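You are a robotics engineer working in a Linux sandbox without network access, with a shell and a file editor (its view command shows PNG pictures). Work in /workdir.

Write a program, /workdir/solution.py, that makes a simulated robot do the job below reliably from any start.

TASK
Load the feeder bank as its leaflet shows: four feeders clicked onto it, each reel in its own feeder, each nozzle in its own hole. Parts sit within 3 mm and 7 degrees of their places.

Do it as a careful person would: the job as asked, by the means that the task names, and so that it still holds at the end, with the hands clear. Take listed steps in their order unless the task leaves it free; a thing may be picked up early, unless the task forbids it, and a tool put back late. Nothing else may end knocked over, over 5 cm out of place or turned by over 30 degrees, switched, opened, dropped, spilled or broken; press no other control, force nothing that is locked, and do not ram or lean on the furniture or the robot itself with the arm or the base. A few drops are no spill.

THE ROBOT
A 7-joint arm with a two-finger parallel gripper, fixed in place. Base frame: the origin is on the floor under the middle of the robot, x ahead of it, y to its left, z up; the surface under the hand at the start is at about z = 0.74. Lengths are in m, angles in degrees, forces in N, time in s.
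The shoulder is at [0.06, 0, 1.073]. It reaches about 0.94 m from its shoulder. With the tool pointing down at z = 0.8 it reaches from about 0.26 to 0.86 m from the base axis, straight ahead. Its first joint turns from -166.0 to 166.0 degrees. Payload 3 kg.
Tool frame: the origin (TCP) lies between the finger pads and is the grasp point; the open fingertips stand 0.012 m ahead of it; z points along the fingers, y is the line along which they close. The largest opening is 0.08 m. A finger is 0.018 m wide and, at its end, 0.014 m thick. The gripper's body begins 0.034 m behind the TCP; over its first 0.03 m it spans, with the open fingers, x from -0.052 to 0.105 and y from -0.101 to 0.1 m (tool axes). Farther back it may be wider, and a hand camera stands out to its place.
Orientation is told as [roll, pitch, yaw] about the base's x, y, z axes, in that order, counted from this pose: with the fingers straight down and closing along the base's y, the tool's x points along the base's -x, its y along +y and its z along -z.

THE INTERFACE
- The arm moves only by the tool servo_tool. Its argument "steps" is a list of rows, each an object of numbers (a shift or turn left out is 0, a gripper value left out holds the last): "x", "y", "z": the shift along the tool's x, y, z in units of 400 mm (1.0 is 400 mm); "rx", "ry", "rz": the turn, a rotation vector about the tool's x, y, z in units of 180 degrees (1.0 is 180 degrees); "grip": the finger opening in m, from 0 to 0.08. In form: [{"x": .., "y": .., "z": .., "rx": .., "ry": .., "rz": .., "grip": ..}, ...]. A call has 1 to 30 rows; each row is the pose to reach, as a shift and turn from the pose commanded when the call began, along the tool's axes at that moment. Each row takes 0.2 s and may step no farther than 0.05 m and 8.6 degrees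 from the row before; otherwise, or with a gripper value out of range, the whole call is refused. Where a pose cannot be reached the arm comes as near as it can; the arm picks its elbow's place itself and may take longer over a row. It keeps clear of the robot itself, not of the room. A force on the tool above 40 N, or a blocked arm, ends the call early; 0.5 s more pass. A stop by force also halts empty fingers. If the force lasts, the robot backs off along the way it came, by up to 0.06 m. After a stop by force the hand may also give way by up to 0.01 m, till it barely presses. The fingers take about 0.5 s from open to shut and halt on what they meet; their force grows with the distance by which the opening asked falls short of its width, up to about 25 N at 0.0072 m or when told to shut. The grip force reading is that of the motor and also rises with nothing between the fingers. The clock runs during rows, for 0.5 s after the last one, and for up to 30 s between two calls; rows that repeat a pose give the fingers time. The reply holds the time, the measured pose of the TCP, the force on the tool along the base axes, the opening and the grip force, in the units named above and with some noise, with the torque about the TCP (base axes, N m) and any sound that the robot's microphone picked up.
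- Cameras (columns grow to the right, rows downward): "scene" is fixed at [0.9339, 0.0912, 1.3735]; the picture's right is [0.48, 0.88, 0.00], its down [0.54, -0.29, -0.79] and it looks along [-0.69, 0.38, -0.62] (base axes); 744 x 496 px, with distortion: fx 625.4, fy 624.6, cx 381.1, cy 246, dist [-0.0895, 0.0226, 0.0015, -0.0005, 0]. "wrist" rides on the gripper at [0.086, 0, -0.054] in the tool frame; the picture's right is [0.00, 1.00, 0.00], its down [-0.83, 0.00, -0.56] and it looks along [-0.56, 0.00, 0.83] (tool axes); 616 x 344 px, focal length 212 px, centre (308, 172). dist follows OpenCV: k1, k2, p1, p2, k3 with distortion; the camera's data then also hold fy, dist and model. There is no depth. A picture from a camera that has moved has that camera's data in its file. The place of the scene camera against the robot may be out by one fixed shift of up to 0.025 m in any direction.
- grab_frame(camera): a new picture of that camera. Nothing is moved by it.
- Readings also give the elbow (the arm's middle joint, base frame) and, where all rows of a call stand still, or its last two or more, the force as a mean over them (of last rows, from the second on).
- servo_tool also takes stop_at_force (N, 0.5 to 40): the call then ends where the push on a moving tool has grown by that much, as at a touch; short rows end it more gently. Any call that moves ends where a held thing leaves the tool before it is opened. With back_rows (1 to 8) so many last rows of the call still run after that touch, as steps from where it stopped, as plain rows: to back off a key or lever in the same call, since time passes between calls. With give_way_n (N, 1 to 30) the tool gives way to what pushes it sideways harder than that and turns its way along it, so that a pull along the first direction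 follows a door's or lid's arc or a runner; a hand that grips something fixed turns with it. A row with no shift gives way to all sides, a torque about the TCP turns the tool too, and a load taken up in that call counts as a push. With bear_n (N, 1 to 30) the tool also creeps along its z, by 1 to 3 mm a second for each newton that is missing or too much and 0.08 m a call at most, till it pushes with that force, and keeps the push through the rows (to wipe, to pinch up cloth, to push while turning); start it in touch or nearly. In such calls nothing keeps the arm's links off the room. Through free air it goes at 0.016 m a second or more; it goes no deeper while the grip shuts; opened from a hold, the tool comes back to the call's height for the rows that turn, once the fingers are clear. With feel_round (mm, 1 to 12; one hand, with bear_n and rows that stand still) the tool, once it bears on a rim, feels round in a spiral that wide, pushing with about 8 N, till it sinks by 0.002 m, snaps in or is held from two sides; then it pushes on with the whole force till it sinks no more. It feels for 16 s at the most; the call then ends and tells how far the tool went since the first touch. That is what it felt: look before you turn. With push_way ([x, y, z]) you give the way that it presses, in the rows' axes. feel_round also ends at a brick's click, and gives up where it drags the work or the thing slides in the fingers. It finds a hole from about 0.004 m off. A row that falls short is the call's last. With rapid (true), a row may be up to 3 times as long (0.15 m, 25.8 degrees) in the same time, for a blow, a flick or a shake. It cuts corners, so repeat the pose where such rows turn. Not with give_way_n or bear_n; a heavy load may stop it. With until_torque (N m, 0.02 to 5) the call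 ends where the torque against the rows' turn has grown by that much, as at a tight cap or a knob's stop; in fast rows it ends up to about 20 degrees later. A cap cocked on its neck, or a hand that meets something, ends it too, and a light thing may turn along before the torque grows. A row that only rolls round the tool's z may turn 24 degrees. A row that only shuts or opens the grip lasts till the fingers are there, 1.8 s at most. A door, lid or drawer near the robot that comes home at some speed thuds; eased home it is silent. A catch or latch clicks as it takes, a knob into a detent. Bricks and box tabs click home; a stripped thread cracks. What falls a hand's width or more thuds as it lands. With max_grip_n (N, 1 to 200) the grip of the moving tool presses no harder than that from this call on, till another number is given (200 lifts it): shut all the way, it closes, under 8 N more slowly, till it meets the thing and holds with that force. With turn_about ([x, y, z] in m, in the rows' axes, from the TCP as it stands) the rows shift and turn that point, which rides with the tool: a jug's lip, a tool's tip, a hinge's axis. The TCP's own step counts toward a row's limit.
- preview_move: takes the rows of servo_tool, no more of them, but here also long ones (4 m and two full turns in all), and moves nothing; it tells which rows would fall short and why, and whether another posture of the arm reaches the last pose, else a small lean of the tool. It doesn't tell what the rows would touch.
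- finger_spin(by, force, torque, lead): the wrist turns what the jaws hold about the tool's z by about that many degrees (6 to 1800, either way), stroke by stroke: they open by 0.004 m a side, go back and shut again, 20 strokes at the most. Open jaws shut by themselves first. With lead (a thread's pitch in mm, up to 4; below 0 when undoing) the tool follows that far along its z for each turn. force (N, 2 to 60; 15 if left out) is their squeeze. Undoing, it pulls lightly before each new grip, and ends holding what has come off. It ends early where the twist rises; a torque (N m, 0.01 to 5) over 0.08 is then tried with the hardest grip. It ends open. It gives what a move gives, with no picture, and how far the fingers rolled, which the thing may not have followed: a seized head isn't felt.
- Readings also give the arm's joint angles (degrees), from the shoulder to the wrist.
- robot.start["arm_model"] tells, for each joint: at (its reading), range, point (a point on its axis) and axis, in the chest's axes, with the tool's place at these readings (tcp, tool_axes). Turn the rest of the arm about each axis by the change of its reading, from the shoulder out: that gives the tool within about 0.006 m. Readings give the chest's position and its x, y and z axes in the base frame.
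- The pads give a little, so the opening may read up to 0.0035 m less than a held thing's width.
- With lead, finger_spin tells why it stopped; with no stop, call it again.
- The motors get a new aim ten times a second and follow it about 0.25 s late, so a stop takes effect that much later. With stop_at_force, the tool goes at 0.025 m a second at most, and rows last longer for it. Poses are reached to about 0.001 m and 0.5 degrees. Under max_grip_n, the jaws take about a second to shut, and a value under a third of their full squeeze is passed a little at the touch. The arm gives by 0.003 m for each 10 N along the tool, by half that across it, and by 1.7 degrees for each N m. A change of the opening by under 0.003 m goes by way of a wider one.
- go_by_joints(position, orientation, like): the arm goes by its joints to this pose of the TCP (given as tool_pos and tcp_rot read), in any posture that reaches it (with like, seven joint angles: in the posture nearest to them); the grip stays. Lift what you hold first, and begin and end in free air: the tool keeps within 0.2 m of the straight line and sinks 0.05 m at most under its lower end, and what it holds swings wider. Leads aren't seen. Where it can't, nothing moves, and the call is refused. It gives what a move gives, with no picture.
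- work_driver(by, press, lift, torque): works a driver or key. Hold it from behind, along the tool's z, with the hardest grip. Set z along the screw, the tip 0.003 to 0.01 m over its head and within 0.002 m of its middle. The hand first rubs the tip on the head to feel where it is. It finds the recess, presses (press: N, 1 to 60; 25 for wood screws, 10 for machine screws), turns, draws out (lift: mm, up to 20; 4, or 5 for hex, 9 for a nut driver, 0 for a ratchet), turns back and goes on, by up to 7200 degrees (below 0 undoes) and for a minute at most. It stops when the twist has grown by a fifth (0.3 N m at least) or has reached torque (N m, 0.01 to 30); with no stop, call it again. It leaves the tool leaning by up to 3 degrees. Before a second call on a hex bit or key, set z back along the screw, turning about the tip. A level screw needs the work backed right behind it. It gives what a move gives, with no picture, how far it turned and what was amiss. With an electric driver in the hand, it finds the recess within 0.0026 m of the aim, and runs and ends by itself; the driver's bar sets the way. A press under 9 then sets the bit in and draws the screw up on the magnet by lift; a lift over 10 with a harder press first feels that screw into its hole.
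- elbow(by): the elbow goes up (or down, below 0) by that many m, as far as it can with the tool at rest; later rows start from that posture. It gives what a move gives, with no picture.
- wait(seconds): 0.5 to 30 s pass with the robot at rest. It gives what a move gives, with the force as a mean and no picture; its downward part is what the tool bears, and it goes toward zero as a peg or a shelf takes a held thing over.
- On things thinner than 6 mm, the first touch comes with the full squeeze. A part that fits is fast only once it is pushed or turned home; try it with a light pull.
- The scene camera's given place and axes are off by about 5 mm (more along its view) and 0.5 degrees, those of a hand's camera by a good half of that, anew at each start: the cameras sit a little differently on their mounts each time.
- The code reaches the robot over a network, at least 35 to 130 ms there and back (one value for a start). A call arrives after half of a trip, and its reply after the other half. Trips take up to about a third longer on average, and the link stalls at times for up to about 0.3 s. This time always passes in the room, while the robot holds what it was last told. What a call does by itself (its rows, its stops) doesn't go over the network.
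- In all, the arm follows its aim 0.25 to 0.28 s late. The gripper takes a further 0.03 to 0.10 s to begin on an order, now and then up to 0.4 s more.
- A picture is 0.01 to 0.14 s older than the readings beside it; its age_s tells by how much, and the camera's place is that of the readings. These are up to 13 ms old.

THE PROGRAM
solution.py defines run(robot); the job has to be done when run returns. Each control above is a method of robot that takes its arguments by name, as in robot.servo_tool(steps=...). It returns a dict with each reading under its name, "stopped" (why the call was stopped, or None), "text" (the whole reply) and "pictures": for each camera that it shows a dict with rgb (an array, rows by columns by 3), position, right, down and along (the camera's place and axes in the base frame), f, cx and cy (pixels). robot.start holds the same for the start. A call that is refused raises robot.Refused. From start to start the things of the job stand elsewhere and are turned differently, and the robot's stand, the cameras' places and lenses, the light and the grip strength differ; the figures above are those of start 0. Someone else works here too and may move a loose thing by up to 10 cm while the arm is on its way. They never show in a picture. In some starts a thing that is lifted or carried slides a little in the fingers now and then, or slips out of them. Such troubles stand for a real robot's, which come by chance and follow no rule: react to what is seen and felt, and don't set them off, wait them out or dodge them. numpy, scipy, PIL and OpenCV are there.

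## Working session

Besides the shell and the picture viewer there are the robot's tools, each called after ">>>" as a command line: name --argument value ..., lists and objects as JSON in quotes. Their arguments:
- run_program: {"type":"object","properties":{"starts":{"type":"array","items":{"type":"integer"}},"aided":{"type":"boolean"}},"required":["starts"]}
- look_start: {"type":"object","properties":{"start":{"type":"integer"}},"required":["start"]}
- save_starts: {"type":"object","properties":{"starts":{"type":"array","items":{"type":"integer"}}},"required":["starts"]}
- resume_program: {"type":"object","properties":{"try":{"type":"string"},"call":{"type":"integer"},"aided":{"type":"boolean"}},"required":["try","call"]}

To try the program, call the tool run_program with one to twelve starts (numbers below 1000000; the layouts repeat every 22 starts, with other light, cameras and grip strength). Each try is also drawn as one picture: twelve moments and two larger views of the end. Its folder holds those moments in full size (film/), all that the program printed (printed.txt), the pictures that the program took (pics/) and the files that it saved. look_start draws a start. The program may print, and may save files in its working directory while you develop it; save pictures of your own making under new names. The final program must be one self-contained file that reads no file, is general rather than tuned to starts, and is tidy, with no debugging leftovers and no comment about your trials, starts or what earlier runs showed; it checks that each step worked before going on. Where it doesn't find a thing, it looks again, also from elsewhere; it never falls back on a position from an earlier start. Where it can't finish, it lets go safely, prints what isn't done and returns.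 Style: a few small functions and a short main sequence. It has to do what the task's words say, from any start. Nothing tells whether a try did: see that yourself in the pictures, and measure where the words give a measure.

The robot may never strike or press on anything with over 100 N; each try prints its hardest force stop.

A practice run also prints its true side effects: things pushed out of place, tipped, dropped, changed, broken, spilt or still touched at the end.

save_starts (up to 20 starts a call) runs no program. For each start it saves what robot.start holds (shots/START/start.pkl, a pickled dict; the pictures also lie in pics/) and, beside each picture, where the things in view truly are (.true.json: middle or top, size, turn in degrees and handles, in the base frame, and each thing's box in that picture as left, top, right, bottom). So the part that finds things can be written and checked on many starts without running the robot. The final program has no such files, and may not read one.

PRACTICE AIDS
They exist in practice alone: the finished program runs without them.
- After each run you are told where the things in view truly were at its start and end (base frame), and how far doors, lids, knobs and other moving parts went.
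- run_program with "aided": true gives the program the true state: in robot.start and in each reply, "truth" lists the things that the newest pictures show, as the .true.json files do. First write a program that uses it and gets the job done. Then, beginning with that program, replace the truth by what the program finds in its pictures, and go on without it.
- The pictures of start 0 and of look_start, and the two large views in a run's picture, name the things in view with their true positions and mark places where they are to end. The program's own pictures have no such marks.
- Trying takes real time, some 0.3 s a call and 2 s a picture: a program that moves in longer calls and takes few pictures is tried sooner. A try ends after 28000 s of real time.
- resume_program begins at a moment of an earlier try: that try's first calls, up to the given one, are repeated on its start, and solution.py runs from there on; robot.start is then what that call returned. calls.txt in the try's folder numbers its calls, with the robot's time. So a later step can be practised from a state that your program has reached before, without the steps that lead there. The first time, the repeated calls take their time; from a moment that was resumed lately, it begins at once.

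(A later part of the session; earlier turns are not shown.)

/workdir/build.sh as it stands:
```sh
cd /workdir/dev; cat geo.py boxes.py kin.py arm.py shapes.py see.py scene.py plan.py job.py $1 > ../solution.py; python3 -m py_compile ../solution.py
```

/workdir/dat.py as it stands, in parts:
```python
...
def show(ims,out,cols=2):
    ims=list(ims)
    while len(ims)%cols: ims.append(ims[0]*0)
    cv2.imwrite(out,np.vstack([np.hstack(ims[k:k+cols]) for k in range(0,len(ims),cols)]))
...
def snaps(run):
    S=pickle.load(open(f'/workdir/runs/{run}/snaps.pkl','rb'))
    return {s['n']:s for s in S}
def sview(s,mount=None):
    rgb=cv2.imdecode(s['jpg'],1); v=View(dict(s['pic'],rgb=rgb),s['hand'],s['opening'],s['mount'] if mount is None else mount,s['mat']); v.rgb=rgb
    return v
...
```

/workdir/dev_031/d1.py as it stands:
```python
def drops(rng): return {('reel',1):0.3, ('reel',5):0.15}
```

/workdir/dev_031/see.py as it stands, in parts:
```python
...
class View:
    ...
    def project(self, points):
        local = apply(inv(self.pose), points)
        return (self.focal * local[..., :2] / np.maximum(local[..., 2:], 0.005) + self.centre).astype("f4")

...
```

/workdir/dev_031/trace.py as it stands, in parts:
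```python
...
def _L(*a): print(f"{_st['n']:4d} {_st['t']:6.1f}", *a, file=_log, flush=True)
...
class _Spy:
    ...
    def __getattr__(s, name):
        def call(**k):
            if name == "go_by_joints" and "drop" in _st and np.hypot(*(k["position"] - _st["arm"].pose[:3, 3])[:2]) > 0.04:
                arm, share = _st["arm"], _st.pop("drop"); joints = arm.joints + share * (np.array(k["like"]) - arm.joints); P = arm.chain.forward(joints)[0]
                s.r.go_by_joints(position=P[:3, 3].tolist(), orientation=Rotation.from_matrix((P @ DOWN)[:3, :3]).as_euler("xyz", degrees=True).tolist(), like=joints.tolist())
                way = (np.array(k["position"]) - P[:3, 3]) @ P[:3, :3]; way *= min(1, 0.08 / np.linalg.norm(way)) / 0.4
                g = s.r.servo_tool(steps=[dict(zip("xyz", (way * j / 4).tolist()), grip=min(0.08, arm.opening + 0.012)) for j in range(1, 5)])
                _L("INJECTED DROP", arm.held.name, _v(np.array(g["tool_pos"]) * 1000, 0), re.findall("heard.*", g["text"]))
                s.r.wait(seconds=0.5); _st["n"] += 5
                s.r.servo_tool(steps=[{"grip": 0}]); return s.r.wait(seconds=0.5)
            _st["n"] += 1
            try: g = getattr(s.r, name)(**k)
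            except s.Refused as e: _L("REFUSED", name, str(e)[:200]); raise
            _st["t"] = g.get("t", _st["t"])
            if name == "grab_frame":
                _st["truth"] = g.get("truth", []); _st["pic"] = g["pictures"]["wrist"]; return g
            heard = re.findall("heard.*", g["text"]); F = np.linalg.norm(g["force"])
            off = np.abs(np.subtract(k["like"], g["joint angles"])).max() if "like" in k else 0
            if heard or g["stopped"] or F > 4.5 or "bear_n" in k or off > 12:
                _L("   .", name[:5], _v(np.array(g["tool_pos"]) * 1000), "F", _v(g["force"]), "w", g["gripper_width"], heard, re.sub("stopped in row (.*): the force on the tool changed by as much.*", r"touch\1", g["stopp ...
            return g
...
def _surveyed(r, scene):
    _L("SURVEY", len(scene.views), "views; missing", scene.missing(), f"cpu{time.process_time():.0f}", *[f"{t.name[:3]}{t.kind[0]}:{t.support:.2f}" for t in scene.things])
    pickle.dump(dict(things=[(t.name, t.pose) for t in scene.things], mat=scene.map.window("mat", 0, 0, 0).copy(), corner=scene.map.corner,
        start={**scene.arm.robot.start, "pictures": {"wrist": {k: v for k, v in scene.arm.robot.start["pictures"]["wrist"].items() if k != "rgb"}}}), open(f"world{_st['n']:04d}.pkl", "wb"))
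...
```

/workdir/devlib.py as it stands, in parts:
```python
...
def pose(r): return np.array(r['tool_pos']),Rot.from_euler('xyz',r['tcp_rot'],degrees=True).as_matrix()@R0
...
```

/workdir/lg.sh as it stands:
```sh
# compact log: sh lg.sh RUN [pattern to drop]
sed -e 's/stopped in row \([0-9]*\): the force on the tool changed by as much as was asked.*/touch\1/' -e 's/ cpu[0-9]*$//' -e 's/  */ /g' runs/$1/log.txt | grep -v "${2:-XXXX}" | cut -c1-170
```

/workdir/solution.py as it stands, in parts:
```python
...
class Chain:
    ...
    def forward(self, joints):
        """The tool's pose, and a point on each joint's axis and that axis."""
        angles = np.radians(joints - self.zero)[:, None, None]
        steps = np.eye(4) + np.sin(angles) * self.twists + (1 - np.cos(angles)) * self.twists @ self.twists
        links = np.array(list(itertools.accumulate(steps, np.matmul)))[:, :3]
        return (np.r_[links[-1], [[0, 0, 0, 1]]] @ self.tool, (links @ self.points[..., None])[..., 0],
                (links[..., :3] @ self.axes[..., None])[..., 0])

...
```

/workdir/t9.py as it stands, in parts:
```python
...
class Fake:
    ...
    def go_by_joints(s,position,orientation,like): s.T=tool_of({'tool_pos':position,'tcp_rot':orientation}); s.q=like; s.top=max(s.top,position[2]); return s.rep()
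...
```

```bash
cd /workdir; cat runs/038_start44/log.txt
```

```text
    truth start ([0.441, 0.335, 0.746], 90, [0.74, 0.751]) F [-0.8 0.9 0.5]
    truth over ([0.388, 0.348, 0.746], 90, [0.74, 0.751]) F [-0.9 0.0 -0.2]
    truth over ([0.388, 0.348, 0.746], 90, [0.74, 0.751]) F [0.1 0.7 0.5]
 77 down       t458.7 p[10.9 0.0 26.7] r[-115.1 115.4 -22.7] F[0.9 0.4 -0.2] M[-0.01 0.02 0.01] w50.2  
    truth x-2 ([0.388, 0.348, 0.746], 90, [0.74, 0.751]) F [0.8 -0.5 0.3]
    truth x0 ([0.388, 0.348, 0.746], 90, [0.74, 0.751]) F [-0.6 0.7 -0.4]
    truth x2 ([0.39, 0.348, 0.746], 90, [0.74, 0.751]) F [0.4 -1.1 1.6]
    truth x4 ([0.393, 0.349, 0.746], 90, [0.74, 0.751]) F [0.3 0.4 0.1]
    truth z2 ([0.396, 0.349, 0.746], 90, [0.74, 0.751]) F [0.1 0.0 0.3]
    truth z4 ([0.399, 0.348, 0.746], 90, [0.74, 0.751]) F [0.2 -0.2 -0.3]
    truth z7 ([0.401, 0.348, 0.746], 90, [0.74, 0.751]) F [-0.3 -0.9 0.4]
 92 up         t470.7 p[34.7 -0.1 83.6] r[-115.0 115.5 -22.8] F[0.2 0.3 -0.2] M[-0.02 -0.02 0.04] w50.2  
    truth start ([0.401, 0.348, 0.746], 90, [0.74, 0.751]) F [0.2 -0.4 1.0]
    truth over ([0.401, 0.348, 0.746], 90, [0.74, 0.751]) F [-0.5 0.2 0.8]
    truth over ([0.401, 0.348, 0.746], 90, [0.74, 0.751]) F [-0.1 0.4 -0.5]
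112 down       t488.6 p[11.4 0.0 26.6] r[-115.2 115.1 -22.2] F[0.4 -0.8 0.5] M[0.02 0.05 0.05] w50.2  
    truth x-2 ([0.401, 0.348, 0.746], 90, [0.74, 0.751]) F [0.2 -0.2 -0.3]
    truth x0 ([0.401, 0.348, 0.746], 90, [0.74, 0.751]) F [0.2 -0.5 1.0]
    truth x2 ([0.403, 0.348, 0.746], 90, [0.74, 0.751]) F [-0.1 -0.1 -0.6]
    truth x4 ([0.405, 0.349, 0.746], 90, [0.74, 0.751]) F [-0.2 0.1 -0.1]
    truth z2 ([0.406, 0.349, 0.746], 90, [0.74, 0.751]) F [0.4 -0.5 -0.9]
    truth z4 ([0.408, 0.349, 0.746], 90, [0.74, 0.751]) F [0.2 0.6 0.6]
    truth z7 ([0.408, 0.349, 0.746], 90, [0.74, 0.751]) F [0.6 0.3 -0.5]
127 up         t500.5 p[27.3 0.8 83.4] r[-115.2 115.1 -22.2] F[0.1 -0.5 -0.1] M[-0.01 -0.02 0.03] w50.2  
    truth start ([0.408, 0.349, 0.746], 90, [0.74, 0.751]) F [0.8 0.5 0.3]
    truth over ([0.408, 0.349, 0.746], 90, [0.74, 0.751]) F [-0.1 0.2 -0.1]
    truth over ([0.408, 0.349, 0.746], 90, [0.74, 0.751]) F [-0.6 -0.2 -0.5]
147 down       t518.1 p[24.7 -0.3 21.8] r[-121.9 122.1 -10.9] F[-1.3 0.5 -0.2] M[-0.01 -0.01 0.01] w69.9  
    truth x-2 ([0.408, 0.349, 0.746], 90, [0.74, 0.751]) F [-0.2 -0.3 0.1]
    truth x0 ([0.408, 0.349, 0.746], 90, [0.74, 0.751]) F [0.7 -0.1 0.2]
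    truth x2 ([0.41, 0.349, 0.746], 90, [0.74, 0.751]) F [-0.9 -1.5 0.2]
    truth x4 ([0.412, 0.349, 0.746], 90, [0.74, 0.751]) F [-0.5 -1.4 0.7]
    truth z2 ([0.415, 0.349, 0.746], 90, [0.74, 0.751]) F [-0.4 0.4 -0.2]
    truth z4 ([0.419, 0.349, 0.746], 90, [0.74, 0.751]) F [0.7 -0.1 -0.1]
    truth z7 ([0.424, 0.349, 0.746], 90, [0.74, 0.751]) F [0.7 0.2 -0.1]
162 up         t529.8 p[48.4 -0.5 78.2] r[-121.9 122.1 -10.9] F[-0.9 -0.3 0.1] M[-0.01 0.02 0.04] w69.9  
```

```bash
cd /workdir; cat slides.py; python3 slides.py 031 | tail -20; sh lg.sh 031_start52 'fit bank' | grep -n -A12 'MOUNT red' | head -30; n=$(grep 'MOUNT red' runs/031_start52/log.txt | head -1 | awk '{print $1}'); sed -n "$((n+8)),$((n+22))p" runs/031_start52/calls.txt | cut -c1-150
```

```text
import re,glob,sys,numpy as np
for f in sorted(glob.glob(f'runs/{sys.argv[1]}*/log.txt')):
    for l in open(f):
        m=re.search(r'fit (.*) hand (\S+) \[(.*?)\] \[(.*?)\] TRUE\[(.*?)\] yaw(\S+) tilt(\d+)',l)
        if m:
            a,r,t=[np.array(m[k].split(),float) for k in(3,4,5)]; tilt=int(m[7]); tilt=min(tilt,abs(90-tilt))
            if np.abs(a+t).max()>1.8 or tilt>1 or np.abs(a).max()>1.8: print(f[5:-8],l[:4],m[1],m[2],'fit',a,r,'true',(a+t).round(1),tilt)
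031_start54  411 orange nozzle 0.52/18 fit [2.4 0.1 0.3] [ 0.  -0.9  0. ] true [ 0.3  0.4 -1.2] 2
031_start55  107 feeder 0.64/138 fit [ 0.3  3.4 -4.3] [4.6 0.  0.1] true [ 0.   2.7 -4.8] 4
031_start55  175 feeder 0.68/115 fit [ 0.2  0.2 -2.6] [1.1 0.  0.1] true [ 0.3 -0.5 -1.9] 2
031_start57   62 feeder 0.50/91 fit [-0.   6.5  2. ] [-0.2 -0.   0. ] true [-0.5 -0.9  0.1] 0
031_start57  103 feeder 0.52/98 fit [0.  6.4 1. ] [-0.3 -0.  -0. ] true [ 0.1 -0.1 -0.4] 0
031_start57  181 feeder 0.62/95 fit [-0.1  6.3  1.1] [-0.5 -0.   0. ] true [ 0.5 -0.6  0. ] 0
031_start58   87 feeder 0.55/132 fit [ 0.   1.1 -5.3] [ 2.2 -0.1  0. ] true [-0.3  1.4 -5.2] 2
031_start58  121 feeder 0.59/126 fit [-0.   0.9 -2.1] [2.8 0.  0. ] true [-0.5  1.1 -5.9] 3
031_start58  391 green nozzle 0.21/14 fit [-0.  -0.  -1.2] [-2.1  1.2 -0. ] true [-0.4 -1.1 -2.1] 0
031_start59  417 orange nozzle 0.39/13 fit [ 0.4  0.3 -0.4] [-0.   0.2 -0. ] true [ 1.1  1.  -0.1] 2
031_start61  464 green nozzle 0.30/12 fit [ 0.2 -0.3  0. ] [-1.7 -1.   0. ] true [ 0.  -0.5 -0.6] 2
031_start61  506 orange nozzle 0.48/18 fit [-3.   1.7  0.1] [ 0.5  0.8 -0. ] true [-0.7  0.7 -0.7] 2
031_start62  144 feeder 0.72/93 fit [ 4.9 -1.8 -0. ] [ 0.  -0.   3.6] true [ 1.2 -0.5  0.1] 1
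031_start62  186 feeder 0.41/96 fit [-2.4  2.2  0. ] [ 0.1 -0.  -4.1] true [0.5 0.6 0.4] 2
031_start62  589 green nozzle 0.32/7 fit [-0.  -1.7  1.2] [-1.6 -0.   0. ] true [-0.4 -0.9 -0.6] 3
031_start62  656 green nozzle 0.20/14 fit [0.  1.1 0.7] [ 2.3 -0.  -0. ] true [-0.4  0.3 -4.3] 4
031_start62  674 green nozzle 0.18/7 fit [ 0.  -1.   0.2] [1.2 0.  0. ] true [ 0.1  2.6 -3.4] 10
031_start62  733 green nozzle 0.23/14 fit [ 0.  -0.9 -0.3] [-2.1 -0.   0. ] true [-0.3 -0.3  0. ] 4
031_start63  128 feeder 0.60/119 fit [ 0.3  2.8 -3. ] [4.3 0.  0.1] true [ 0.4  0.9 -4.3] 3
031_start63  449 orange nozzle 0.34/12 fit [-0.6  0.3 -0.5] [0.1 0.4 0. ] true [-0.2  0.3  0. ] 2
53: 408 507.1 MOUNT red reel cost 0.1 w11 g[0 0 41] lean 0/0 to [634 34 824]
54- 412 511.7 fit red reel 0.59/63 [0.4 0.3 0.0] [0.0 0.0 -0.5] TRUE[0.2 -0.3 0.0] yaw-16.0 tilt1
55- 423 523.5 . go_by [836.3 -102.2 990.0] F [-0.2 0.3 -0.3] w 0.0001 ['heard: thud'] 
56- 423 523.5 TROUBLE mount the red reel is not between the fingers ['mount', 'bring', 'travel', 'creep', 'jump', 'note']
57- 423 523.5 LET GO None
58- 424 524.6 . servo [836.6 -102.2 993.9] F [0.1 -0.7 0.7] w 0.0001 ['heard: thud'] stopped in row 3: the held thing left the tool; the commanded pose is now the me 
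59- 444 551.4 SURVEY 6 views; missing [] cpu143 banb:0.73 leal:0.65 fees:0.57 rees:0.52 feef:0.48 feef:0.45 feef:0.43 feef:0.39 whir:0.54 blur:0.47 yelr:0.71 redr:0.62 gren:
60- 444 551.4 TROUBLE fill no red reel can be taken to its place ['fill']
61- 444 551.4 LET GO None
62- 466 611.9 SURVEY 6 views; missing [] cpu178 banb:0.69 leal:0.66 fees:0.54 rees:0.54 feef:0.46 feef:0.41 feef:0.41 feef:0.36 whir:0.53 blur:0.47 yelr:0.68 redr:0.56 gren:
63- 466 611.9 TROUBLE fill no red reel can be taken to its place ['fill']
64- 466 611.9 LET GO None
65- 488 671.3 SURVEY 6 views; missing [] cpu203 banb:0.74 leal:0.64 fees:0.57 rees:0.57 feef:0.48 feef:0.43 feef:0.42 feef:0.38 whir:0.50 blur:0.47 yelr:0.70 redr:0.61 gren:
416 515.5 s go_by_joints
417 516.3 s go_by_joints
418 517.2 s go_by_joints
419 518.0 s go_by_joints
420 519.3 s servo_tool
421 521.3 s servo_tool
422 522.5 s go_by_joints
423 523.5 s go_by_joints
424 524.6 s servo_tool
425 525.7 s go_by_joints
426 527.6 s go_by_joints
427 529.6 s go_by_joints
428 531.1 s servo_tool
429 533.3 s go_by_joints
430 533.4 s grab_frame
```

```bash
cd /workdir; python3 - <<'E'
s=open('dev/trace.py').read()
old=s[s.index('            if name == "go_by_joints" and "drop" in _st'):s.index('                s.r.go_by_joints(position=P')]
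new='''            if name == "go_by_joints" and "drop" in _st:
                _span = 1.0 if np.hypot(*(k["position"] - _st["arm"].pose[:3, 3])[:2]) < 0.04 else 2.0; _st["drop"] -= _span
            if name == "go_by_joints" and _st.get("drop", 1) < 0:
                arm, share = _st["arm"], min(0.9, 1 + _st.pop("drop") / _span); joints = arm.joints + share * (np.array(k["like"]) - arm.joints); P = arm.chain.forward(joints)[0]
'''
s=s.replace(old,new)
s=s.replace('''way *= min(1, 0.08 / np.linalg.norm(way)) / 0.4''','''way *= min(1, 0.08 / (1e-6 + np.linalg.norm(way))) / 0.4''')
s=s.replace('''pickle.dump(dict(things=[(t.name, t.pose) for t in scene.things], mat=''','''odd = {str(t["centre"]): t for s in _st["snaps"][-6:] for t in s["truth"] if t["name"] in ("mini reel", "tape feeder", "placer nozzle") and t["tilt"] > 4}
    for t in odd.values(): _L("   odd", t["name"], t["centre"], t["yaw"], t["tilt"], t["foot_top_z"])
    pickle.dump(dict(things=[(t.name, t.pose) for t in scene.things], mat=''')
open('dev/trace.py','w').write(s)
open('dev/d2.py','w').write('''def drops(rng): return {('feeder', int(rng.integers(1, 5))): rng.uniform(0.3, 4), ('reel', int(rng.integers(1, 5))): rng.uniform(0.3, 4), ('nozzle', 1): rng.uniform(0.3, 4)}
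''')
E
sh build.sh "trace.py d2.py"; grep -n "odd" solution.py
```

```text
1135:    odd = {str(t["centre"]): t for s in _st["snaps"][-6:] for t in s["truth"] if t["name"] in ("mini reel", "tape feeder", "placer nozzle") and t["tilt"] > 4}
1136:    for t in odd.values(): _L("   odd", t["name"], t["centre"], t["yaw"], t["tilt"], t["foot_top_z"])
```

>>> run_program --starts '[74,75,76,77,78,79,80,81,82,83]' --aided true

```text
start 74: the program ran to its end; ended at 710 s after 422 calls; force stops 0; side effects: none; picture: runs/039_start74/film.png
truly, at the start (base frame, m): feeder bank middle [0.599, 0.017, 0.751], turned -36.0 degrees; mini reel middle [0.803, -0.094, 0.793], turned -16.0 degrees; mini reel middle [0.738, -0.075, 0.793], turned -16.0 degrees; mini reel middle [0.836, -0.103, 0.793], turned -16.0 degrees; mini reel middle [0.77, -0.085, 0.793], turned -16.0 degrees; placer nozzle middle [0.823, -0.238, 0.756], turned -63.0 degrees; placer nozzle middle [0.574, -0.146, 0.756], turned -38.0 degrees; tape feeder middle [0.464, 0.208, 0.772], turned -45.0 degrees; tape feeder middle [0.488, 0.184, 0.772], turned -45.0 degrees; tape feeder middle [0.399, 0.212, 0.749], turned -40.0 degrees; tape feeder middle [0.536, 0.136, 0.772], turned -45.0 degrees; feeder stand middle [0.5, 0.172, 0.746], turned -45.0 degrees; feeder bank leaflet middle [0.788, 0.201, 0.873], turned -45.0 degrees; reel stand middle [0.779, -0.119, 0.751], turned -16.0 degrees
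truly, at the end (base frame, m): feeder bank middle [0.598, 0.017, 0.751], turned -36.0 degrees; mini reel middle [0.803, -0.094, 0.793], turned -16.0 degrees; mini reel middle [0.72, -0.029, 0.764], turned 164.0 degrees; mini reel middle [0.836, -0.103, 0.793], turned -16.0 degrees; mini reel middle [0.77, -0.084, 0.793], turned -16.0 degrees; placer nozzle middle [0.823, -0.238, 0.756], turned -63.0 degrees; placer nozzle middle [0.574, -0.146, 0.756], turned -38.0 degrees; tape feeder middle [0.561, 0.059, 0.781], turned -36.0 degrees; tape feeder middle [0.62, 0.017, 0.781], turned -36.0 degrees; tape feeder middle [0.649, -0.004, 0.781], turned -36.0 degrees; tape feeder middle [0.591, 0.038, 0.781], turned -36.0 degrees; reel stand middle [0.779, -0.119, 0.751], turned -16.0 degrees
Looking again: the feeder is not between the fingers.
Looking again: the white reel is not between the fingers.
Looking again: no white reel can be taken to its place.
Looking again: no white reel can be taken to its place.
Looking again: no white reel can be taken to its place.
Not in place: white reel, blue reel, yellow reel, red reel, green nozzle, orange nozzle.

start 75: the program ran to its end; ended at 887 s after 637 calls; force stops 0; side effects: none; picture: runs/039_start75/film.png
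truly, at the start (base frame, m): feeder bank middle [0.619, 0.028, 0.751], turned -43.0 degrees; mini reel middle [0.742, -0.144, 0.793], turned -17.0 degrees; mini reel middle [0.677, -0.125, 0.793], turned -17.0 degrees; mini reel middle [0.774, -0.154, 0.793], turned -17.0 degrees; mini reel middle [0.709, -0.134, 0.793], turned -17.0 degrees; placer nozzle middle [0.879, -0.117, 0.756], turned -152.0 degrees; placer nozzle middle [0.495, -0.034, 0.756], turned 57.0 degrees; tape feeder middle [0.444, 0.242, 0.753], turned -144.0 degrees; tape feeder middle [0.456, 0.161, 0.772], turned -54.0 degrees; tape feeder middle [0.476, 0.134, 0.772], turned -54.0 degrees; tape feeder middle [0.496, 0.106, 0.772], turned -54.0 degrees; reel stand middle [0.716, -0.169, 0.751], turned -17.0 degrees
truly, at the end (base frame, m): feeder bank middle [0.618, 0.027, 0.751], turned -43.0 degrees; mini reel middle [0.6, 0.089, 0.824], turned -43.0 degrees; mini reel middle [0.629, 0.066, 0.824], turned -43.0 degrees; mini reel middle [0.654, 0.039, 0.824], turned -43.0 degrees; mini reel middle [0.68, 0.015, 0.824], turned -43.0 degrees; placer nozzle middle [0.902, -0.132, 0.748], turned -123.0 degrees; placer nozzle middle [0.495, -0.034, 0.756], turned 57.0 degrees; tape feeder middle [0.613, 0.049, 0.781], turned -43.0 degrees; tape feeder middle [0.64, 0.025, 0.781], turned -43.0 degrees; tape feeder middle [0.587, 0.074, 0.781], turned -43.0 degrees; tape feeder middle [0.666, 0.0, 0.781], turned -43.0 degrees; reel stand middle [0.716, -0.169, 0.751], turned -17.0 degrees; feeder stand middle [0.466, 0.147, 0.746], turned -54.0 degrees
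Looking again: the feeder is not between the fingers.
Looking again: the white reel is not between the fingers.
Looking again: the green nozzle is not between the fingers.
Looking again: no green nozzle can be taken to its place.
Looking again: no green nozzle can be taken to its place.
Looking again: no green nozzle can be taken to its place.
Not in place: green nozzle, orange nozzle.

start 76: the program ran to its end; ended at 687 s after 314 calls; force stops 0; side effects: none; picture: runs/039_start76/film.png
truly, at the start (base frame, m): feeder bank middle [0.353, 0.507, 0.751], turned -4.0 degrees; mini reel middle [0.56, 0.484, 0.793], turned -2.0 degrees; mini reel middle [0.492, 0.486, 0.793], turned -2.0 degrees; mini reel middle [0.594, 0.483, 0.793], turned -2.0 degrees; mini reel middle [0.526, 0.485, 0.793], turned -2.0 degrees; placer nozzle middle [0.485, 0.35, 0.756], turned 136.0 degrees; placer nozzle middle [0.464, 0.537, 0.756], turned 22.0 degrees; tape feeder middle [0.125, 0.535, 0.772], turned -2.0 degrees; tape feeder middle [0.159, 0.534, 0.772], turned -2.0 degrees; tape feeder middle [0.193, 0.533, 0.772], turned -2.0 degrees; tape feeder middle [0.227, 0.532, 0.772], turned -2.0 degrees; reel stand middle [0.542, 0.454, 0.751], turned -2.0 degrees
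truly, at the end (base frame, m): feeder bank middle [0.353, 0.507, 0.751], turned -4.0 degrees; mini reel middle [0.56, 0.484, 0.793], turned -2.0 degrees; mini reel middle [0.492, 0.486, 0.793], turned -2.0 degrees; mini reel middle [0.594, 0.483, 0.793], turned -2.0 degrees; mini reel middle [0.526, 0.485, 0.793], turned -2.0 degrees; placer nozzle middle [0.485, 0.35, 0.756], turned 136.0 degrees; placer nozzle middle [0.464, 0.537, 0.756], turned 22.0 degrees; tape feeder middle [0.161, 0.562, 0.815], turned 5.0 degrees; tape feeder middle [0.159, 0.534, 0.772], turned -2.0 degrees; tape feeder middle [0.193, 0.533, 0.772], turned -2.0 degrees; tape feeder middle [0.227, 0.532, 0.772], turned -2.0 degrees; feeder stand middle [0.176, 0.534, 0.746], turned -2.0 degrees; feeder bank leaflet middle [0.307, 0.746, 0.873], turned -2.0 degrees
Looking again: the feeder is not between the fingers.
Looking again: the way in is blocked.
Looking again: the way in is blocked.
Looking again: the way in is blocked.
Not in place: feeder, feeder, feeder, feeder, white reel, blue reel, yellow reel, red reel, green nozzle, orange nozzle.

start 77: the program ran to its end; ended at 961 s after 463 calls; force stops 0; side effects: none; picture: runs/039_start77/film.png
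truly, at the start (base frame, m): feeder bank middle [0.465, 0.457, 0.751], turned 0.0 degrees; mini reel middle [0.695, 0.459, 0.793], turned 10.0 degrees; mini reel middle [0.628, 0.447, 0.793], turned 10.0 degrees; mini reel middle [0.729, 0.465, 0.793], turned 10.0 degrees; mini reel middle [0.662, 0.453, 0.793], turned 10.0 degrees; placer nozzle middle [0.595, 0.466, 0.756], turned 89.0 degrees; placer nozzle middle [0.369, 0.338, 0.756], turned 170.0 degrees; tape feeder middle [0.231, 0.475, 0.772], turned 0.0 degrees; tape feeder middle [0.352, 0.297, 0.749], turned 1.0 degrees; tape feeder middle [0.299, 0.475, 0.772], turned 0.0 degrees; tape feeder middle [0.333, 0.475, 0.772], turned 0.0 degrees; feeder stand middle [0.282, 0.475, 0.746], turned 0.0 degrees; feeder bank leaflet middle [0.461, 0.687, 0.873], turned -2.0 degrees; reel stand middle [0.684, 0.426, 0.751], turned 10.0 degrees
truly, at the end (base frame, m): feeder bank middle [0.465, 0.457, 0.751], turned 0.0 degrees; mini reel middle [0.695, 0.459, 0.793], turned 10.0 degrees; mini reel middle [0.628, 0.447, 0.793], turned 10.0 degrees; mini reel middle [0.729, 0.465, 0.793], turned 10.0 degrees; mini reel middle [0.662, 0.453, 0.793], turned 10.0 degrees; placer nozzle middle [0.595, 0.466, 0.756], turned 89.0 degrees; placer nozzle middle [0.369, 0.338, 0.756], turned 170.0 degrees; tape feeder middle [0.406, 0.486, 0.809], turned 76.0 degrees; tape feeder middle [0.447, 0.47, 0.781], turned 0.0 degrees; tape feeder middle [0.483, 0.47, 0.781], turned 0.0 degrees; tape feeder middle [0.326, 0.475, 0.774], turned 0.0 degrees; reel stand middle [0.684, 0.426, 0.751], turned 10.0 degrees; feeder stand middle [0.282, 0.475, 0.746], turned 0.0 degrees
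Looking again: the feeder is not between the fingers.
Looking again: the feeder does not go in.
Looking again: the feeder is not between the fingers.
Looking again: no feeder can be taken to its place.
Looking again: no feeder can be taken to its place.
Looking again: no feeder can be taken to its place.
Not in place: feeder, feeder, white reel, blue reel, yellow reel, red reel, green nozzle, orange nozzle.

start 78: the program ran to its end; ended at 911 s after 715 calls; force stops 0; side effects: none; picture: runs/039_start78/film.png
truly, at the start (base frame, m): feeder bank middle [0.466, 0.538, 0.751], turned 3.0 degrees; mini reel middle [0.656, 0.493, 0.793], turned 2.0 degrees; mini reel middle [0.588, 0.491, 0.793], turned 2.0 degrees; mini reel middle [0.69, 0.494, 0.793], turned 2.0 degrees; mini reel middle [0.622, 0.492, 0.793], turned 2.0 degrees; placer nozzle middle [0.749, 0.387, 0.756], turned -60.0 degrees; placer nozzle middle [0.737, 0.425, 0.756], turned 34.0 degrees; tape feeder middle [0.242, 0.535, 0.772], turned 1.0 degrees; tape feeder middle [0.276, 0.536, 0.772], turned 1.0 degrees; tape feeder middle [0.31, 0.537, 0.772], turned 1.0 degrees; tape feeder middle [0.344, 0.538, 0.772], turned 1.0 degrees; feeder stand middle [0.293, 0.537, 0.746], turned 1.0 degrees
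truly, at the end (base frame, m): feeder bank middle [0.465, 0.537, 0.751], turned 3.0 degrees; mini reel middle [0.409, 0.568, 0.824], turned 3.0 degrees; mini reel middle [0.446, 0.569, 0.824], turned 3.0 degrees; mini reel middle [0.481, 0.571, 0.824], turned 3.0 degrees; mini reel middle [0.518, 0.573, 0.824], turned 3.0 degrees; placer nozzle middle [0.445, 0.456, 0.768], turned 100.0 degrees; placer nozzle middle [0.493, 0.459, 0.768], turned 82.0 degrees; tape feeder middle [0.482, 0.551, 0.781], turned 3.0 degrees; tape feeder middle [0.41, 0.547, 0.781], turned 3.0 degrees; tape feeder middle [0.518, 0.553, 0.781], turned 3.0 degrees; tape feeder middle [0.446, 0.549, 0.781], turned 3.0 degrees; reel stand middle [0.641, 0.461, 0.751], turned 2.0 degrees; feeder bank leaflet middle [0.542, 0.748, 0.873], turned 0.0 degrees
Looking again: the feeder is not between the fingers.
Looking again: the red reel is not between the fingers.
Looking again: the green nozzle is not between the fingers.
The bank is loaded.

start 79: the program ran to its end; ended at 1166 s after 645 calls; force stops 0; side effects: none; picture: runs/039_start79/film.png
truly, at the start (base frame, m): feeder bank middle [0.369, 0.44, 0.751], turned -168.0 degrees; mini reel middle [0.587, 0.51, 0.793], turned 6.0 degrees; mini reel middle [0.519, 0.503, 0.793], turned 6.0 degrees; mini reel middle [0.621, 0.514, 0.793], turned 6.0 degrees; mini reel middle [0.553, 0.507, 0.793], turned 6.0 degrees; placer nozzle middle [0.696, 0.594, 0.756], turned -8.0 degrees; placer nozzle middle [0.382, 0.665, 0.756], turned -81.0 degrees; tape feeder middle [0.135, 0.5, 0.772], turned 1.0 degrees; tape feeder middle [0.169, 0.501, 0.772], turned 1.0 degrees; tape feeder middle [0.203, 0.501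, 0.772], turned 1.0 degrees; tape feeder middle [0.237, 0.502, 0.772], turned 1.0 degrees; reel stand middle [0.573, 0.478, 0.751], turned 6.0 degrees; feeder stand middle [0.186, 0.501, 0.746], turned 1.0 degrees
truly, at the end (base frame, m): feeder bank middle [0.369, 0.44, 0.751], turned -168.0 degrees; mini reel middle [0.483, 0.515, 0.763], turned -174.0 degrees; mini reel middle [0.393, 0.409, 0.824], turned 12.0 degrees; mini reel middle [0.621, 0.514, 0.793], turned 6.0 degrees; mini reel middle [0.553, 0.507, 0.793], turned 6.0 degrees; placer nozzle middle [0.696, 0.594, 0.756], turned -8.0 degrees; placer nozzle middle [0.382, 0.665, 0.756], turned -81.0 degrees; tape feeder middle [0.389, 0.431, 0.781], turned -168.0 degrees; tape feeder middle [0.319, 0.416, 0.781], turned -168.0 degrees; tape feeder middle [0.354, 0.424, 0.781], turned -168.0 degrees; tape feeder middle [0.425, 0.438, 0.781], turned -168.0 degrees; reel stand middle [0.573, 0.478, 0.751], turned 6.0 degrees
Looking again: the feeder is not between the fingers.
Looking again: the feeder is not between the fingers.
Looking again: the way in is blocked.
Looking again: no feeder can be taken to its place.
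Looking again: the feeder is not where it should be.
Looking again: the blue reel is not between the fingers.
Looking again: no blue reel can be taken to its place.
Looking again: no blue reel can be taken to its place.
Looking again: no blue reel can be taken to its place.
Not in place: blue reel, yellow reel, red reel, green nozzle, orange nozzle.

start 80: the program ran to its end; ended at 687 s after 329 calls; force stops 0; side effects: none; picture: runs/039_start80/film.png
truly, at the start (base frame, m): feeder bank middle [0.329, 0.454, 0.751], turned -34.0 degrees; mini reel middle [0.565, 0.358, 0.793], turned -56.0 degrees; mini reel middle [0.527, 0.414, 0.793], turned -56.0 degrees; mini reel middle [0.584, 0.329, 0.793], turned -56.0 degrees; mini reel middle [0.546, 0.386, 0.793], turned -56.0 degrees; placer nozzle middle [0.351, 0.31, 0.756], turned -46.0 degrees; placer nozzle middle [0.613, 0.278, 0.756], turned 130.0 degrees; tape feeder middle [0.216, 0.671, 0.772], turned -45.0 degrees; tape feeder middle [0.24, 0.647, 0.772], turned -45.0 degrees; tape feeder middle [0.264, 0.623, 0.772], turned -45.0 degrees; tape feeder middle [0.288, 0.599, 0.772], turned -45.0 degrees; reel stand middle [0.53, 0.354, 0.751], turned -56.0 degrees; thumb nut middle [0.77, 0.086, 0.83], turned -45.0 degrees; finger guard middle [0.795, 0.06, 0.818], turned -45.0 degrees; drive fan middle [0.795, 0.06, 0.805], turned -45.0 degrees; drive heat sink middle [0.795, 0.06, 0.786], turned -45.0 degrees
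truly, at the end (base frame, m): feeder bank middle [0.329, 0.454, 0.751], turned -34.0 degrees; mini reel middle [0.565, 0.358, 0.793], turned -56.0 degrees; mini reel middle [0.527, 0.414, 0.793], turned -56.0 degrees; mini reel middle [0.584, 0.329, 0.793], turned -56.0 degrees; mini reel middle [0.546, 0.386, 0.793], turned -56.0 degrees; placer nozzle middle [0.351, 0.31, 0.756], turned -46.0 degrees; placer nozzle middle [0.613, 0.278, 0.756], turned 130.0 degrees; tape feeder middle [0.291, 0.494, 0.781], turned -34.0 degrees; tape feeder middle [0.351, 0.455, 0.781], turned -34.0 degrees; tape feeder middle [0.367, 0.481, 0.825], turned -36.0 degrees; tape feeder middle [0.321, 0.474, 0.781], turned -34.0 degrees; reel stand middle [0.53, 0.354, 0.751], turned -56.0 degrees; feeder bank leaflet middle [0.54, 0.66, 0.873], turned -45.0 degrees
Looking again: the feeder is not between the fingers.
Looking again: no feeder can be taken to its place.
Looking again: no feeder can be taken to its place.
Looking again: no feeder can be taken to its place.
Not in place: feeder, white reel, blue reel, yellow reel, red reel, green nozzle, orange nozzle.

start 81: the program ran to its end; ended at 806 s after 420 calls; force stops 0; side effects: none; picture: runs/039_start81/film.png
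truly, at the start (base frame, m): feeder bank middle [0.153, 0.629, 0.751], turned -55.0 degrees; mini reel middle [0.327, 0.518, 0.793], turned -45.0 degrees; mini reel middle [0.279, 0.566, 0.793], turned -45.0 degrees; mini reel middle [0.352, 0.494, 0.793], turned -45.0 degrees; mini reel middle [0.303, 0.542, 0.793], turned -45.0 degrees; placer nozzle middle [0.392, 0.45, 0.756], turned 17.0 degrees; placer nozzle middle [0.419, 0.505, 0.756], turned 105.0 degrees; tape feeder middle [0.005, 0.824, 0.772], turned -51.0 degrees; tape feeder middle [0.026, 0.797, 0.772], turned -51.0 degrees; tape feeder middle [0.048, 0.771, 0.772], turned -51.0 degrees; tape feeder middle [0.069, 0.744, 0.772], turned -51.0 degrees; thumb nut middle [0.558, 0.227, 0.83], turned -45.0 degrees; finger guard middle [0.583, 0.202, 0.818], turned -45.0 degrees; thumb nut middle [0.609, 0.176, 0.83], turned -45.0 degrees; drive fan middle [0.583, 0.202, 0.805], turned -45.0 degrees; drive heat sink middle [0.583, 0.202, 0.786], turned -45.0 degrees
truly, at the end (base frame, m): feeder bank middle [0.153, 0.629, 0.751], turned -55.0 degrees; mini reel middle [0.327, 0.518, 0.793], turned -45.0 degrees; mini reel middle [0.29, 0.555, 0.805], turned -45.0 degrees; mini reel middle [0.352, 0.494, 0.793], turned -45.0 degrees; mini reel middle [0.306, 0.54, 0.793], turned -45.0 degrees; placer nozzle middle [0.392, 0.45, 0.756], turned 17.0 degrees; placer nozzle middle [0.419, 0.505, 0.756], turned 105.0 degrees; tape feeder middle [0.194, 0.592, 0.781], turned -55.0 degrees; tape feeder middle [0.132, 0.68, 0.781], turned -55.0 degrees; tape feeder middle [0.174, 0.621, 0.781], turned -55.0 degrees; tape feeder middle [0.153, 0.651, 0.781], turned -55.0 degrees; reel stand middle [0.293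, 0.508, 0.751], turned -45.0 degrees; feeder bank leaflet middle [0.309, 0.807, 0.873], turned -45.0 degrees; thumb nut middle [0.558, 0.227, 0.83], turned -45.0 degrees
Looking again: the feeder is not between the fingers.
Looking again: the white reel is not between the fingers.
Looking again: no white reel can be taken to its place.
Looking again: no white reel can be taken to its place.
Looking again: no white reel can be taken to its place.
Not in place: white reel, blue reel, yellow reel, red reel, green nozzle, orange nozzle.

start 82: the program ran to its end; ended at 754 s after 369 calls; force stops 0; side effects: none; picture: runs/039_start82/film.png
truly, at the start (base frame, m): feeder bank middle [0.457, 0.463, 0.751], turned 0.0 degrees; mini reel middle [0.691, 0.496, 0.793], turned -6.0 degrees; mini reel middle [0.624, 0.502, 0.793], turned -6.0 degrees; mini reel middle [0.725, 0.492, 0.793], turned -6.0 degrees; mini reel middle [0.657, 0.499, 0.793], turned -6.0 degrees; placer nozzle middle [0.594, 0.503, 0.756], turned -80.0 degrees; placer nozzle middle [0.751, 0.338, 0.756], turned -7.0 degrees; tape feeder middle [0.231, 0.493, 0.772], turned -1.0 degrees; tape feeder middle [0.265, 0.493, 0.772], turned -1.0 degrees; tape feeder middle [0.299, 0.492, 0.772], turned -1.0 degrees; tape feeder middle [0.574, 0.308, 0.749], turned -80.0 degrees; feeder stand middle [0.282, 0.492, 0.746], turned -1.0 degrees; feeder bank leaflet middle [0.469, 0.699, 0.873], turned -1.0 degrees; reel stand middle [0.671, 0.466, 0.751], turned -6.0 degrees
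truly, at the end (base frame, m): feeder bank middle [0.457, 0.463, 0.751], turned 0.0 degrees; mini reel middle [0.691, 0.496, 0.793], turned -6.0 degrees; mini reel middle [0.624, 0.502, 0.793], turned -6.0 degrees; mini reel middle [0.725, 0.492, 0.793], turned -6.0 degrees; mini reel middle [0.657, 0.499, 0.793], turned -6.0 degrees; placer nozzle middle [0.594, 0.503, 0.756], turned -80.0 degrees; placer nozzle middle [0.751, 0.338, 0.756], turned -7.0 degrees; tape feeder middle [0.475, 0.476, 0.781], turned 0.0 degrees; tape feeder middle [0.371, 0.486, 0.766], turned 0.0 degrees; tape feeder middle [0.403, 0.476, 0.782], turned 0.0 degrees; tape feeder middle [0.439, 0.476, 0.782], turned 0.0 degrees; reel stand middle [0.671, 0.466, 0.751], turned -6.0 degrees
Looking again: the feeder is not between the fingers.
Looking again: no feeder can be taken to its place.
Looking again: no feeder can be taken to its place.
Looking again: no feeder can be taken to its place.
Not in place: feeder, white reel, blue reel, yellow reel, red reel, green nozzle, orange nozzle.

start 83: the program ran to its end; ended at 758 s after 475 calls; force stops 0; side effects: none; picture: runs/039_start83/film.png
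truly, at the start (base frame, m): feeder bank middle [0.361, 0.531, 0.751], turned -9.0 degrees; mini reel middle [0.589, 0.596, 0.793], turned -2.0 degrees; mini reel middle [0.521, 0.598, 0.793], turned -2.0 degrees; mini reel middle [0.623, 0.595, 0.793], turned -2.0 degrees; mini reel middle [0.555, 0.597, 0.793], turned -2.0 degrees; placer nozzle middle [0.335, 0.678, 0.756], turned 153.0 degrees; placer nozzle middle [0.686, 0.552, 0.756], turned 154.0 degrees; tape feeder middle [0.112, 0.601, 0.772], turned -1.0 degrees; tape feeder middle [0.146, 0.6, 0.772], turned -1.0 degrees; tape feeder middle [0.18, 0.599, 0.772], turned -1.0 degrees; tape feeder middle [0.214, 0.598, 0.772], turned -1.0 degrees; reel stand middle [0.571, 0.565, 0.751], turned -2.0 degrees; feeder stand middle [0.163, 0.599, 0.746], turned -1.0 degrees; feeder bank leaflet middle [0.365, 0.799, 0.873], turned 0.0 degrees
truly, at the end (base frame, m): feeder bank middle [0.361, 0.531, 0.751], turned -9.0 degrees; mini reel middle [0.609, 0.6, 0.812], turned -4.0 degrees; mini reel middle [0.348, 0.566, 0.824], turned -9.0 degrees; mini reel middle [0.626, 0.595, 0.793], turned -2.0 degrees; mini reel middle [0.555, 0.597, 0.793], turned -2.0 degrees; placer nozzle middle [0.501, 0.401, 0.748], turned -1.0 degrees; placer nozzle middle [0.686, 0.552, 0.756], turned 154.0 degrees; tape feeder middle [0.416, 0.536, 0.781], turned -9.0 degrees; tape feeder middle [0.38, 0.541, 0.781], turned -9.0 degrees; tape feeder middle [0.309, 0.552, 0.781], turned -9.0 degrees; tape feeder middle [0.345, 0.546, 0.781], turned -9.0 degrees; reel stand middle [0.571, 0.565, 0.751], turned -2.0 degrees
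Looking again: the green nozzle is not between the fingers.
Looking again: the feeder is not between the fingers.
Looking again: the blue reel is not between the fingers.
Looking again: the blue reel is not where it should be.
Looking again: no blue reel can be taken to its place.
Looking again: no blue reel can be taken to its place.
Looking again: no blue reel can be taken to its place.
Not in place: blue reel, yellow reel, red reel, green nozzle, orange nozzle.
```

```bash
cd /workdir; for r in runs/039_*; do echo "== $r"; grep 'INJECT\|TROUBLE\|odd\|missing \[.\+\] cpu\|PROP\|ASIDE' $r/log.txt | sed -e 's/ cpu.*//' -e 's/  */ /g' -e "s/ \['.*'\]$//" | awk '{k=$3$4$5$6$7$8$9; if(!($3=="odd" && s[k]++)) print}' | cut -c1-130; done
```

```text
== runs/039_start74
 36 52.4 odd tape feeder [0.399, 0.212, 0.749] -40.0 90 [0.74, 0.758]
 140 210.8 ASIDE feeder cost 4.6 w45 g[-7 -67 22] lean 15/15 to [608 -252 749]
 155 236.1 INJECTED DROP feeder [470 121 875] []
 160 236.1 TROUBLE set_aside the feeder is not between the fingers
 214 352.2 SURVEY 18 views; missing
 214 352.2 odd tape feeder [0.47, 0.201, 0.762] -20.0 90 [0.753, 0.771]
 214 352.2 ASIDE feeder cost 3.3 w45 g[-8 -36 22] lean 19/72 to [517 -102 816]
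 348 521.2 INJECTED DROP white reel [604 55 960] []
 353 521.2 TROUBLE mount the white reel is not between the fingers
 373 554.0 odd mini reel [0.72, -0.029, 0.764] 164.0 112 [0.738, 0.79]
 373 554.0 TROUBLE fill no white reel can be taken to its place
 395 614.2 TROUBLE fill no white reel can be taken to its place
 417 668.8 TROUBLE fill no white reel can be taken to its place
== runs/039_start75
 41 61.0 odd tape feeder [0.444, 0.242, 0.753] -144.0 90 [0.74, 0.765]
 41 61.0 ASIDE feeder cost 10.1 w45 g[-15 62 22] lean 8/5 to [529 -143 749]
 59 113.4 INJECTED DROP feeder [393 207 835] []
 64 113.4 TROUBLE set_aside the feeder is not between the fingers
 88 151.9 odd tape feeder [0.441, 0.241, 0.753] -144.0 90 [0.74, 0.765]
 88 151.9 ASIDE feeder cost 9.8 w45 g[-15 62 22] lean 8/5 to [529 -143 749]
 131 227.4 ASIDE feeder cost 8.3 w45 g[-6 -15 22] lean 5/85 to [589 -211 816]
 367 487.0 INJECTED DROP white reel [675 -127 913] []
 372 487.0 TROUBLE mount the white reel is not between the fingers
 392 517.8 odd mini reel [0.676, -0.124, 0.793] -17.0 5 [0.739, 0.847]
 563 702.2 INJECTED DROP green nozzle [879 -116 930]
 568 702.2 TROUBLE mount the green nozzle is not between the fingers
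 588 734.0 odd mini reel [0.6, 0.089, 0.824] -43.0 5 [0.77, 0.878]
 588 734.0 odd mini reel [0.629, 0.066, 0.824] -43.0 6 [0.769, 0.879]
 588 734.0 odd placer nozzle [0.902, -0.132, 0.748] -123.0 90 [0.737, 0.759]
 588 734.0 TROUBLE fill no green nozzle can be taken to its place
 610 792.5 TROUBLE fill no green nozzle can be taken to its place
 632 849.0 TROUBLE fill no green nozzle can be taken to its place
== runs/039_start76
 48 95.0 INJECTED DROP feeder [237 526 900] []
 53 95.0 TROUBLE mount the feeder is not between the fingers
 106 232.4 SURVEY 18 views; missing
 106 232.4 odd tape feeder [0.161, 0.561, 0.815] 5.0 16 [0.781, 0.849]
 141 296.5 TROUBLE pick the way in is blocked
 194 428.1 SURVEY 18 views; missing
 194 428.1 odd tape feeder [0.161, 0.562, 0.815] 5.0 16 [0.781, 0.849]
 224 488.6 TROUBLE pick the way in is blocked
 277 617.8 SURVEY 18 views; missing
 312 682.4 TROUBLE pick the way in is blocked
== runs/039_start77
 36 50.1 odd tape feeder [0.352, 0.297, 0.749] 1.0 90 [0.74, 0.758]
 36 50.1 ASIDE feeder cost 4.4 w45 g[-8 -36 22] lean 18/72 to [537 297 816]
 139 196.5 INJECTED DROP feeder [472 467 898] []
 144 196.5 TROUBLE mount the feeder is not between the fingers
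 164 229.3 odd tape feeder [0.408, 0.489, 0.771] -167.0 90 [0.762, 0.78]
 235 379.3 TROUBLE mount the feeder does not go in
 279 428.6 odd tape feeder [0.411, 0.531, 0.771] -84.0 90 [0.762, 0.78]
 279 428.6 ASIDE feeder cost 8.8 w45 g[-12 62 22] lean 18/18 to [586 256 749]
 295 478.7 TROUBLE set_aside the feeder is not between the fingers
 349 606.1 SURVEY 18 views; missing
 349 606.1 odd tape feeder [0.406, 0.486, 0.809] 76.0 144 [0.743, 0.875]
 349 606.1 odd tape feeder [0.326, 0.475, 0.774] 0.0 17 [0.745, 0.802]
 349 606.1 TROUBLE fill no feeder can be taken to its place
 404 764.4 SURVEY 18 views; missing
 404 764.4 TROUBLE fill no feeder can be taken to its place
 459 923.4 SURVEY 18 views; missing
 459 923.4 TROUBLE fill no feeder can be taken to its place
== runs/039_start78
 120 167.2 INJECTED DROP feeder [276 531 861] []
 125 167.2 TROUBLE mount the feeder is not between the fingers
 383 470.9 INJECTED DROP red reel [691 484 906] []
 388 470.9 TROUBLE mount the red reel is not between the fingers
 408 501.0 odd mini reel [0.409, 0.568, 0.824] 3.0 5 [0.77, 0.878]
 408 501.0 odd mini reel [0.446, 0.569, 0.824] 3.0 5 [0.77, 0.878]
 462 585.5 INJECTED DROP green nozzle [747 385 870]
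 467 585.5 TROUBLE mount the green nozzle is not between the fingers
 521 688.4 odd placer nozzle [0.755, 0.419, 0.748] -8.0 90 [0.737, 0.759]
 521 688.4 ASIDE green nozzle cost 7.6 w32 g[-0 9 14] lean 6/4 to [441 347 750]
 559 742.1 PROP green nozzle cost 2.5 w16 g[0 8 11] lean 0/0 to [550 408 757]
== runs/039_start79
 54 101.9 TROUBLE pick the feeder is not between the fingers
 132 220.5 INJECTED DROP feeder [217 486 900] []
 137 220.5 TROUBLE mount the feeder is not between the fingers
 193 358.2 SURVEY 18 views; missing
 193 358.2 odd tape feeder [0.146, 0.486, 0.78] 1.0 73 [0.738, 0.823]
 208 403.9 TROUBLE pick the way in is blocked
 265 536.1 SURVEY 18 views; missing
 265 536.1 odd tape feeder [0.145, 0.488, 0.78] 1.0 74 [0.738, 0.822]
 341 647.2 TROUBLE fill no feeder can be taken to its place
 379 725.4 odd tape feeder [0.131, 0.501, 0.762] -4.0 90 [0.753, 0.771]
 379 725.4 ASIDE feeder cost 6.0 w45 g[-8 -36 22] lean 18/72 to [239 348 816]
 420 799.7 TROUBLE set_aside the feeder is not where it should be
 440 826.5 odd tape feeder [0.247, 0.368, 0.816] 0.0 90 [0.74, 0.892]
 568 992.9 INJECTED DROP blue reel [512 476 967] []
 573 992.9 TROUBLE mount the blue reel is not between the fingers
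 593 1022.3 odd mini reel [0.483, 0.515, 0.763] -174.0 109 [0.735, 0.791]
 593 1022.3 odd mini reel [0.393, 0.409, 0.824] 12.0 6 [0.769, 0.879]
 593 1022.3 TROUBLE fill no blue reel can be taken to its place
 616 1081.6 TROUBLE fill no blue reel can be taken to its place
 639 1133.6 TROUBLE fill no blue reel can be taken to its place
== runs/039_start80
 157 198.3 INJECTED DROP feeder [378 431 900] []
 162 198.3 TROUBLE mount the feeder is not between the fingers
 215 332.3 SURVEY 18 views; missing
 215 332.3 TROUBLE fill no feeder can be taken to its place
 270 490.5 SURVEY 18 views; missing
 270 490.5 TROUBLE fill no feeder can be taken to its place
 325 648.5 SURVEY 18 views; missing
 325 648.5 TROUBLE fill no feeder can be taken to its place
== runs/039_start81
 86 139.5 INJECTED DROP feeder [43 768 862] []
 91 139.5 TROUBLE mount the feeder is not between the fingers
 252 348.5 TROUBLE mount the white reel is not between the fingers
 306 463.5 SURVEY 18 views; missing
 306 463.5 odd mini reel [0.29, 0.555, 0.805] -45.0 20 [0.753, 0.858]
 306 463.5 odd mini reel [0.306, 0.54, 0.793] -45.0 5 [0.742, 0.844]
 306 463.5 TROUBLE fill no white reel can be taken to its place
 361 606.8 SURVEY 18 views; missing
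 361 606.8 TROUBLE fill no white reel can be taken to its place
 416 767.5 SURVEY 18 views; missing
 416 767.5 TROUBLE fill no white reel can be taken to its place
== runs/039_start82
 36 54.0 odd tape feeder [0.574, 0.308, 0.749] -80.0 90 [0.74, 0.758]
 36 54.0 ASIDE feeder cost 3.6 w45 g[-8 -36 22] lean 18/72 to [447 296 816]
 165 225.1 INJECTED DROP feeder [403 473 900]
 170 225.1 TROUBLE mount the feeder is not between the fingers
 223 360.1 SURVEY 18 views; missing
 223 360.1 odd tape feeder [0.371, 0.486, 0.766] 0.0 15 [0.738, 0.795]
 257 425.5 TROUBLE fill no feeder can be taken to its place
 310 553.3 SURVEY 18 views; missing
 310 553.3 TROUBLE fill no feeder can be taken to its place
 365 714.5 SURVEY 18 views; missing
 365 714.5 TROUBLE fill no feeder can be taken to its place
== runs/039_start83
 37 51.2 ASIDE green nozzle cost 2.7 w8 g[0 0 34] lean 1/0 to [501 401 740]
 52 96.7 INJECTED DROP green nozzle [394 609 840] []
 57 96.7 TROUBLE set_aside the green nozzle is not between the fingers
 76 126.7 odd placer nozzle [0.317, 0.651, 0.748] 75.0 90 [0.739, 0.757]
 76 126.7 ASIDE green nozzle cost 8.0 w32 g[0 9 14] lean 6/4 to [501 387 750]
 199 286.9 INJECTED DROP feeder [110 597 899] []
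 204 286.9 TROUBLE mount the feeder is not between the fingers
 224 318.1 odd placer nozzle [0.501, 0.401, 0.748] -1.0 90 [0.738, 0.757]
 355 469.4 INJECTED DROP blue reel [505 619 998]
 360 469.4 TROUBLE mount the blue reel is not between the fingers
 397 552.8 odd mini reel [0.609, 0.6, 0.812] -4.0 17 [0.763, 0.862]
 397 552.8 odd mini reel [0.626, 0.595, 0.793] -2.0 5 [0.742, 0.844]
 403 573.9 TROUBLE pick the blue reel is not where it should be
 423 599.1 TROUBLE fill no blue reel can be taken to its place
 446 657.0 TROUBLE fill no blue reel can be taken to its place
 469 715.9 TROUBLE fill no blue reel can be taken to its place
```

```bash
cd /workdir; cat > t27.py <<'E'
from dat import *
CASES=[('039_start76',106),('039_start79',193),('039_start80',215),('039_start82',223),('039_start77',349),('039_start74',214),
       ('039_start74',373),('039_start79',593),('039_start81',306),('039_start83',397),('031_start52',444)]
def survey(run,n,count=18):
    S=snaps(run); log=[l.split() for l in open(f'runs/{run}/log.txt') if 'SURVEY' in l]; k=[int(l[3]) for l in log if int(l[0])==n][0]
    return [s for m,s in S.items() if m<=n][-k:][:count]
AT={0:(.161,.561,.815),1:(.146,.486,.78),2:(.367,.481,.825),3:(.371,.486,.766),4:(.406,.486,.809),5:(.47,.201,.762),6:(.72,-.029,.764),7:(.483,.515,.763),8:(.29,.555,.805),9:(.609,.6,.812),10:(.75,-.1,.763)}
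def crop(v,c,r=70,out=260):
    p=v.project(np.array([c]))[0]; im=cv2.getRectSubPix(v.rgb,(2*r,2*r),tuple(p.tolist()))
    return cv2.resize((255*(im[...,::-1]/255.)**.7).astype('u1'),(out,out),interpolation=cv2.INTER_CUBIC)
if __name__=='__main__':
    ims=[]
    for k in map(int,sys.argv[1:]):
        S=survey(*CASES[k],6); ims+=[crop(sview(s),AT[k],60,230) for s in S]+[np.zeros((230,230,3),'u1')]*(6-len(S))
    show(ims,'v/a.png',6)
E
python3 t27.py 0 1 2 3 4
```

```text
(no output)
```

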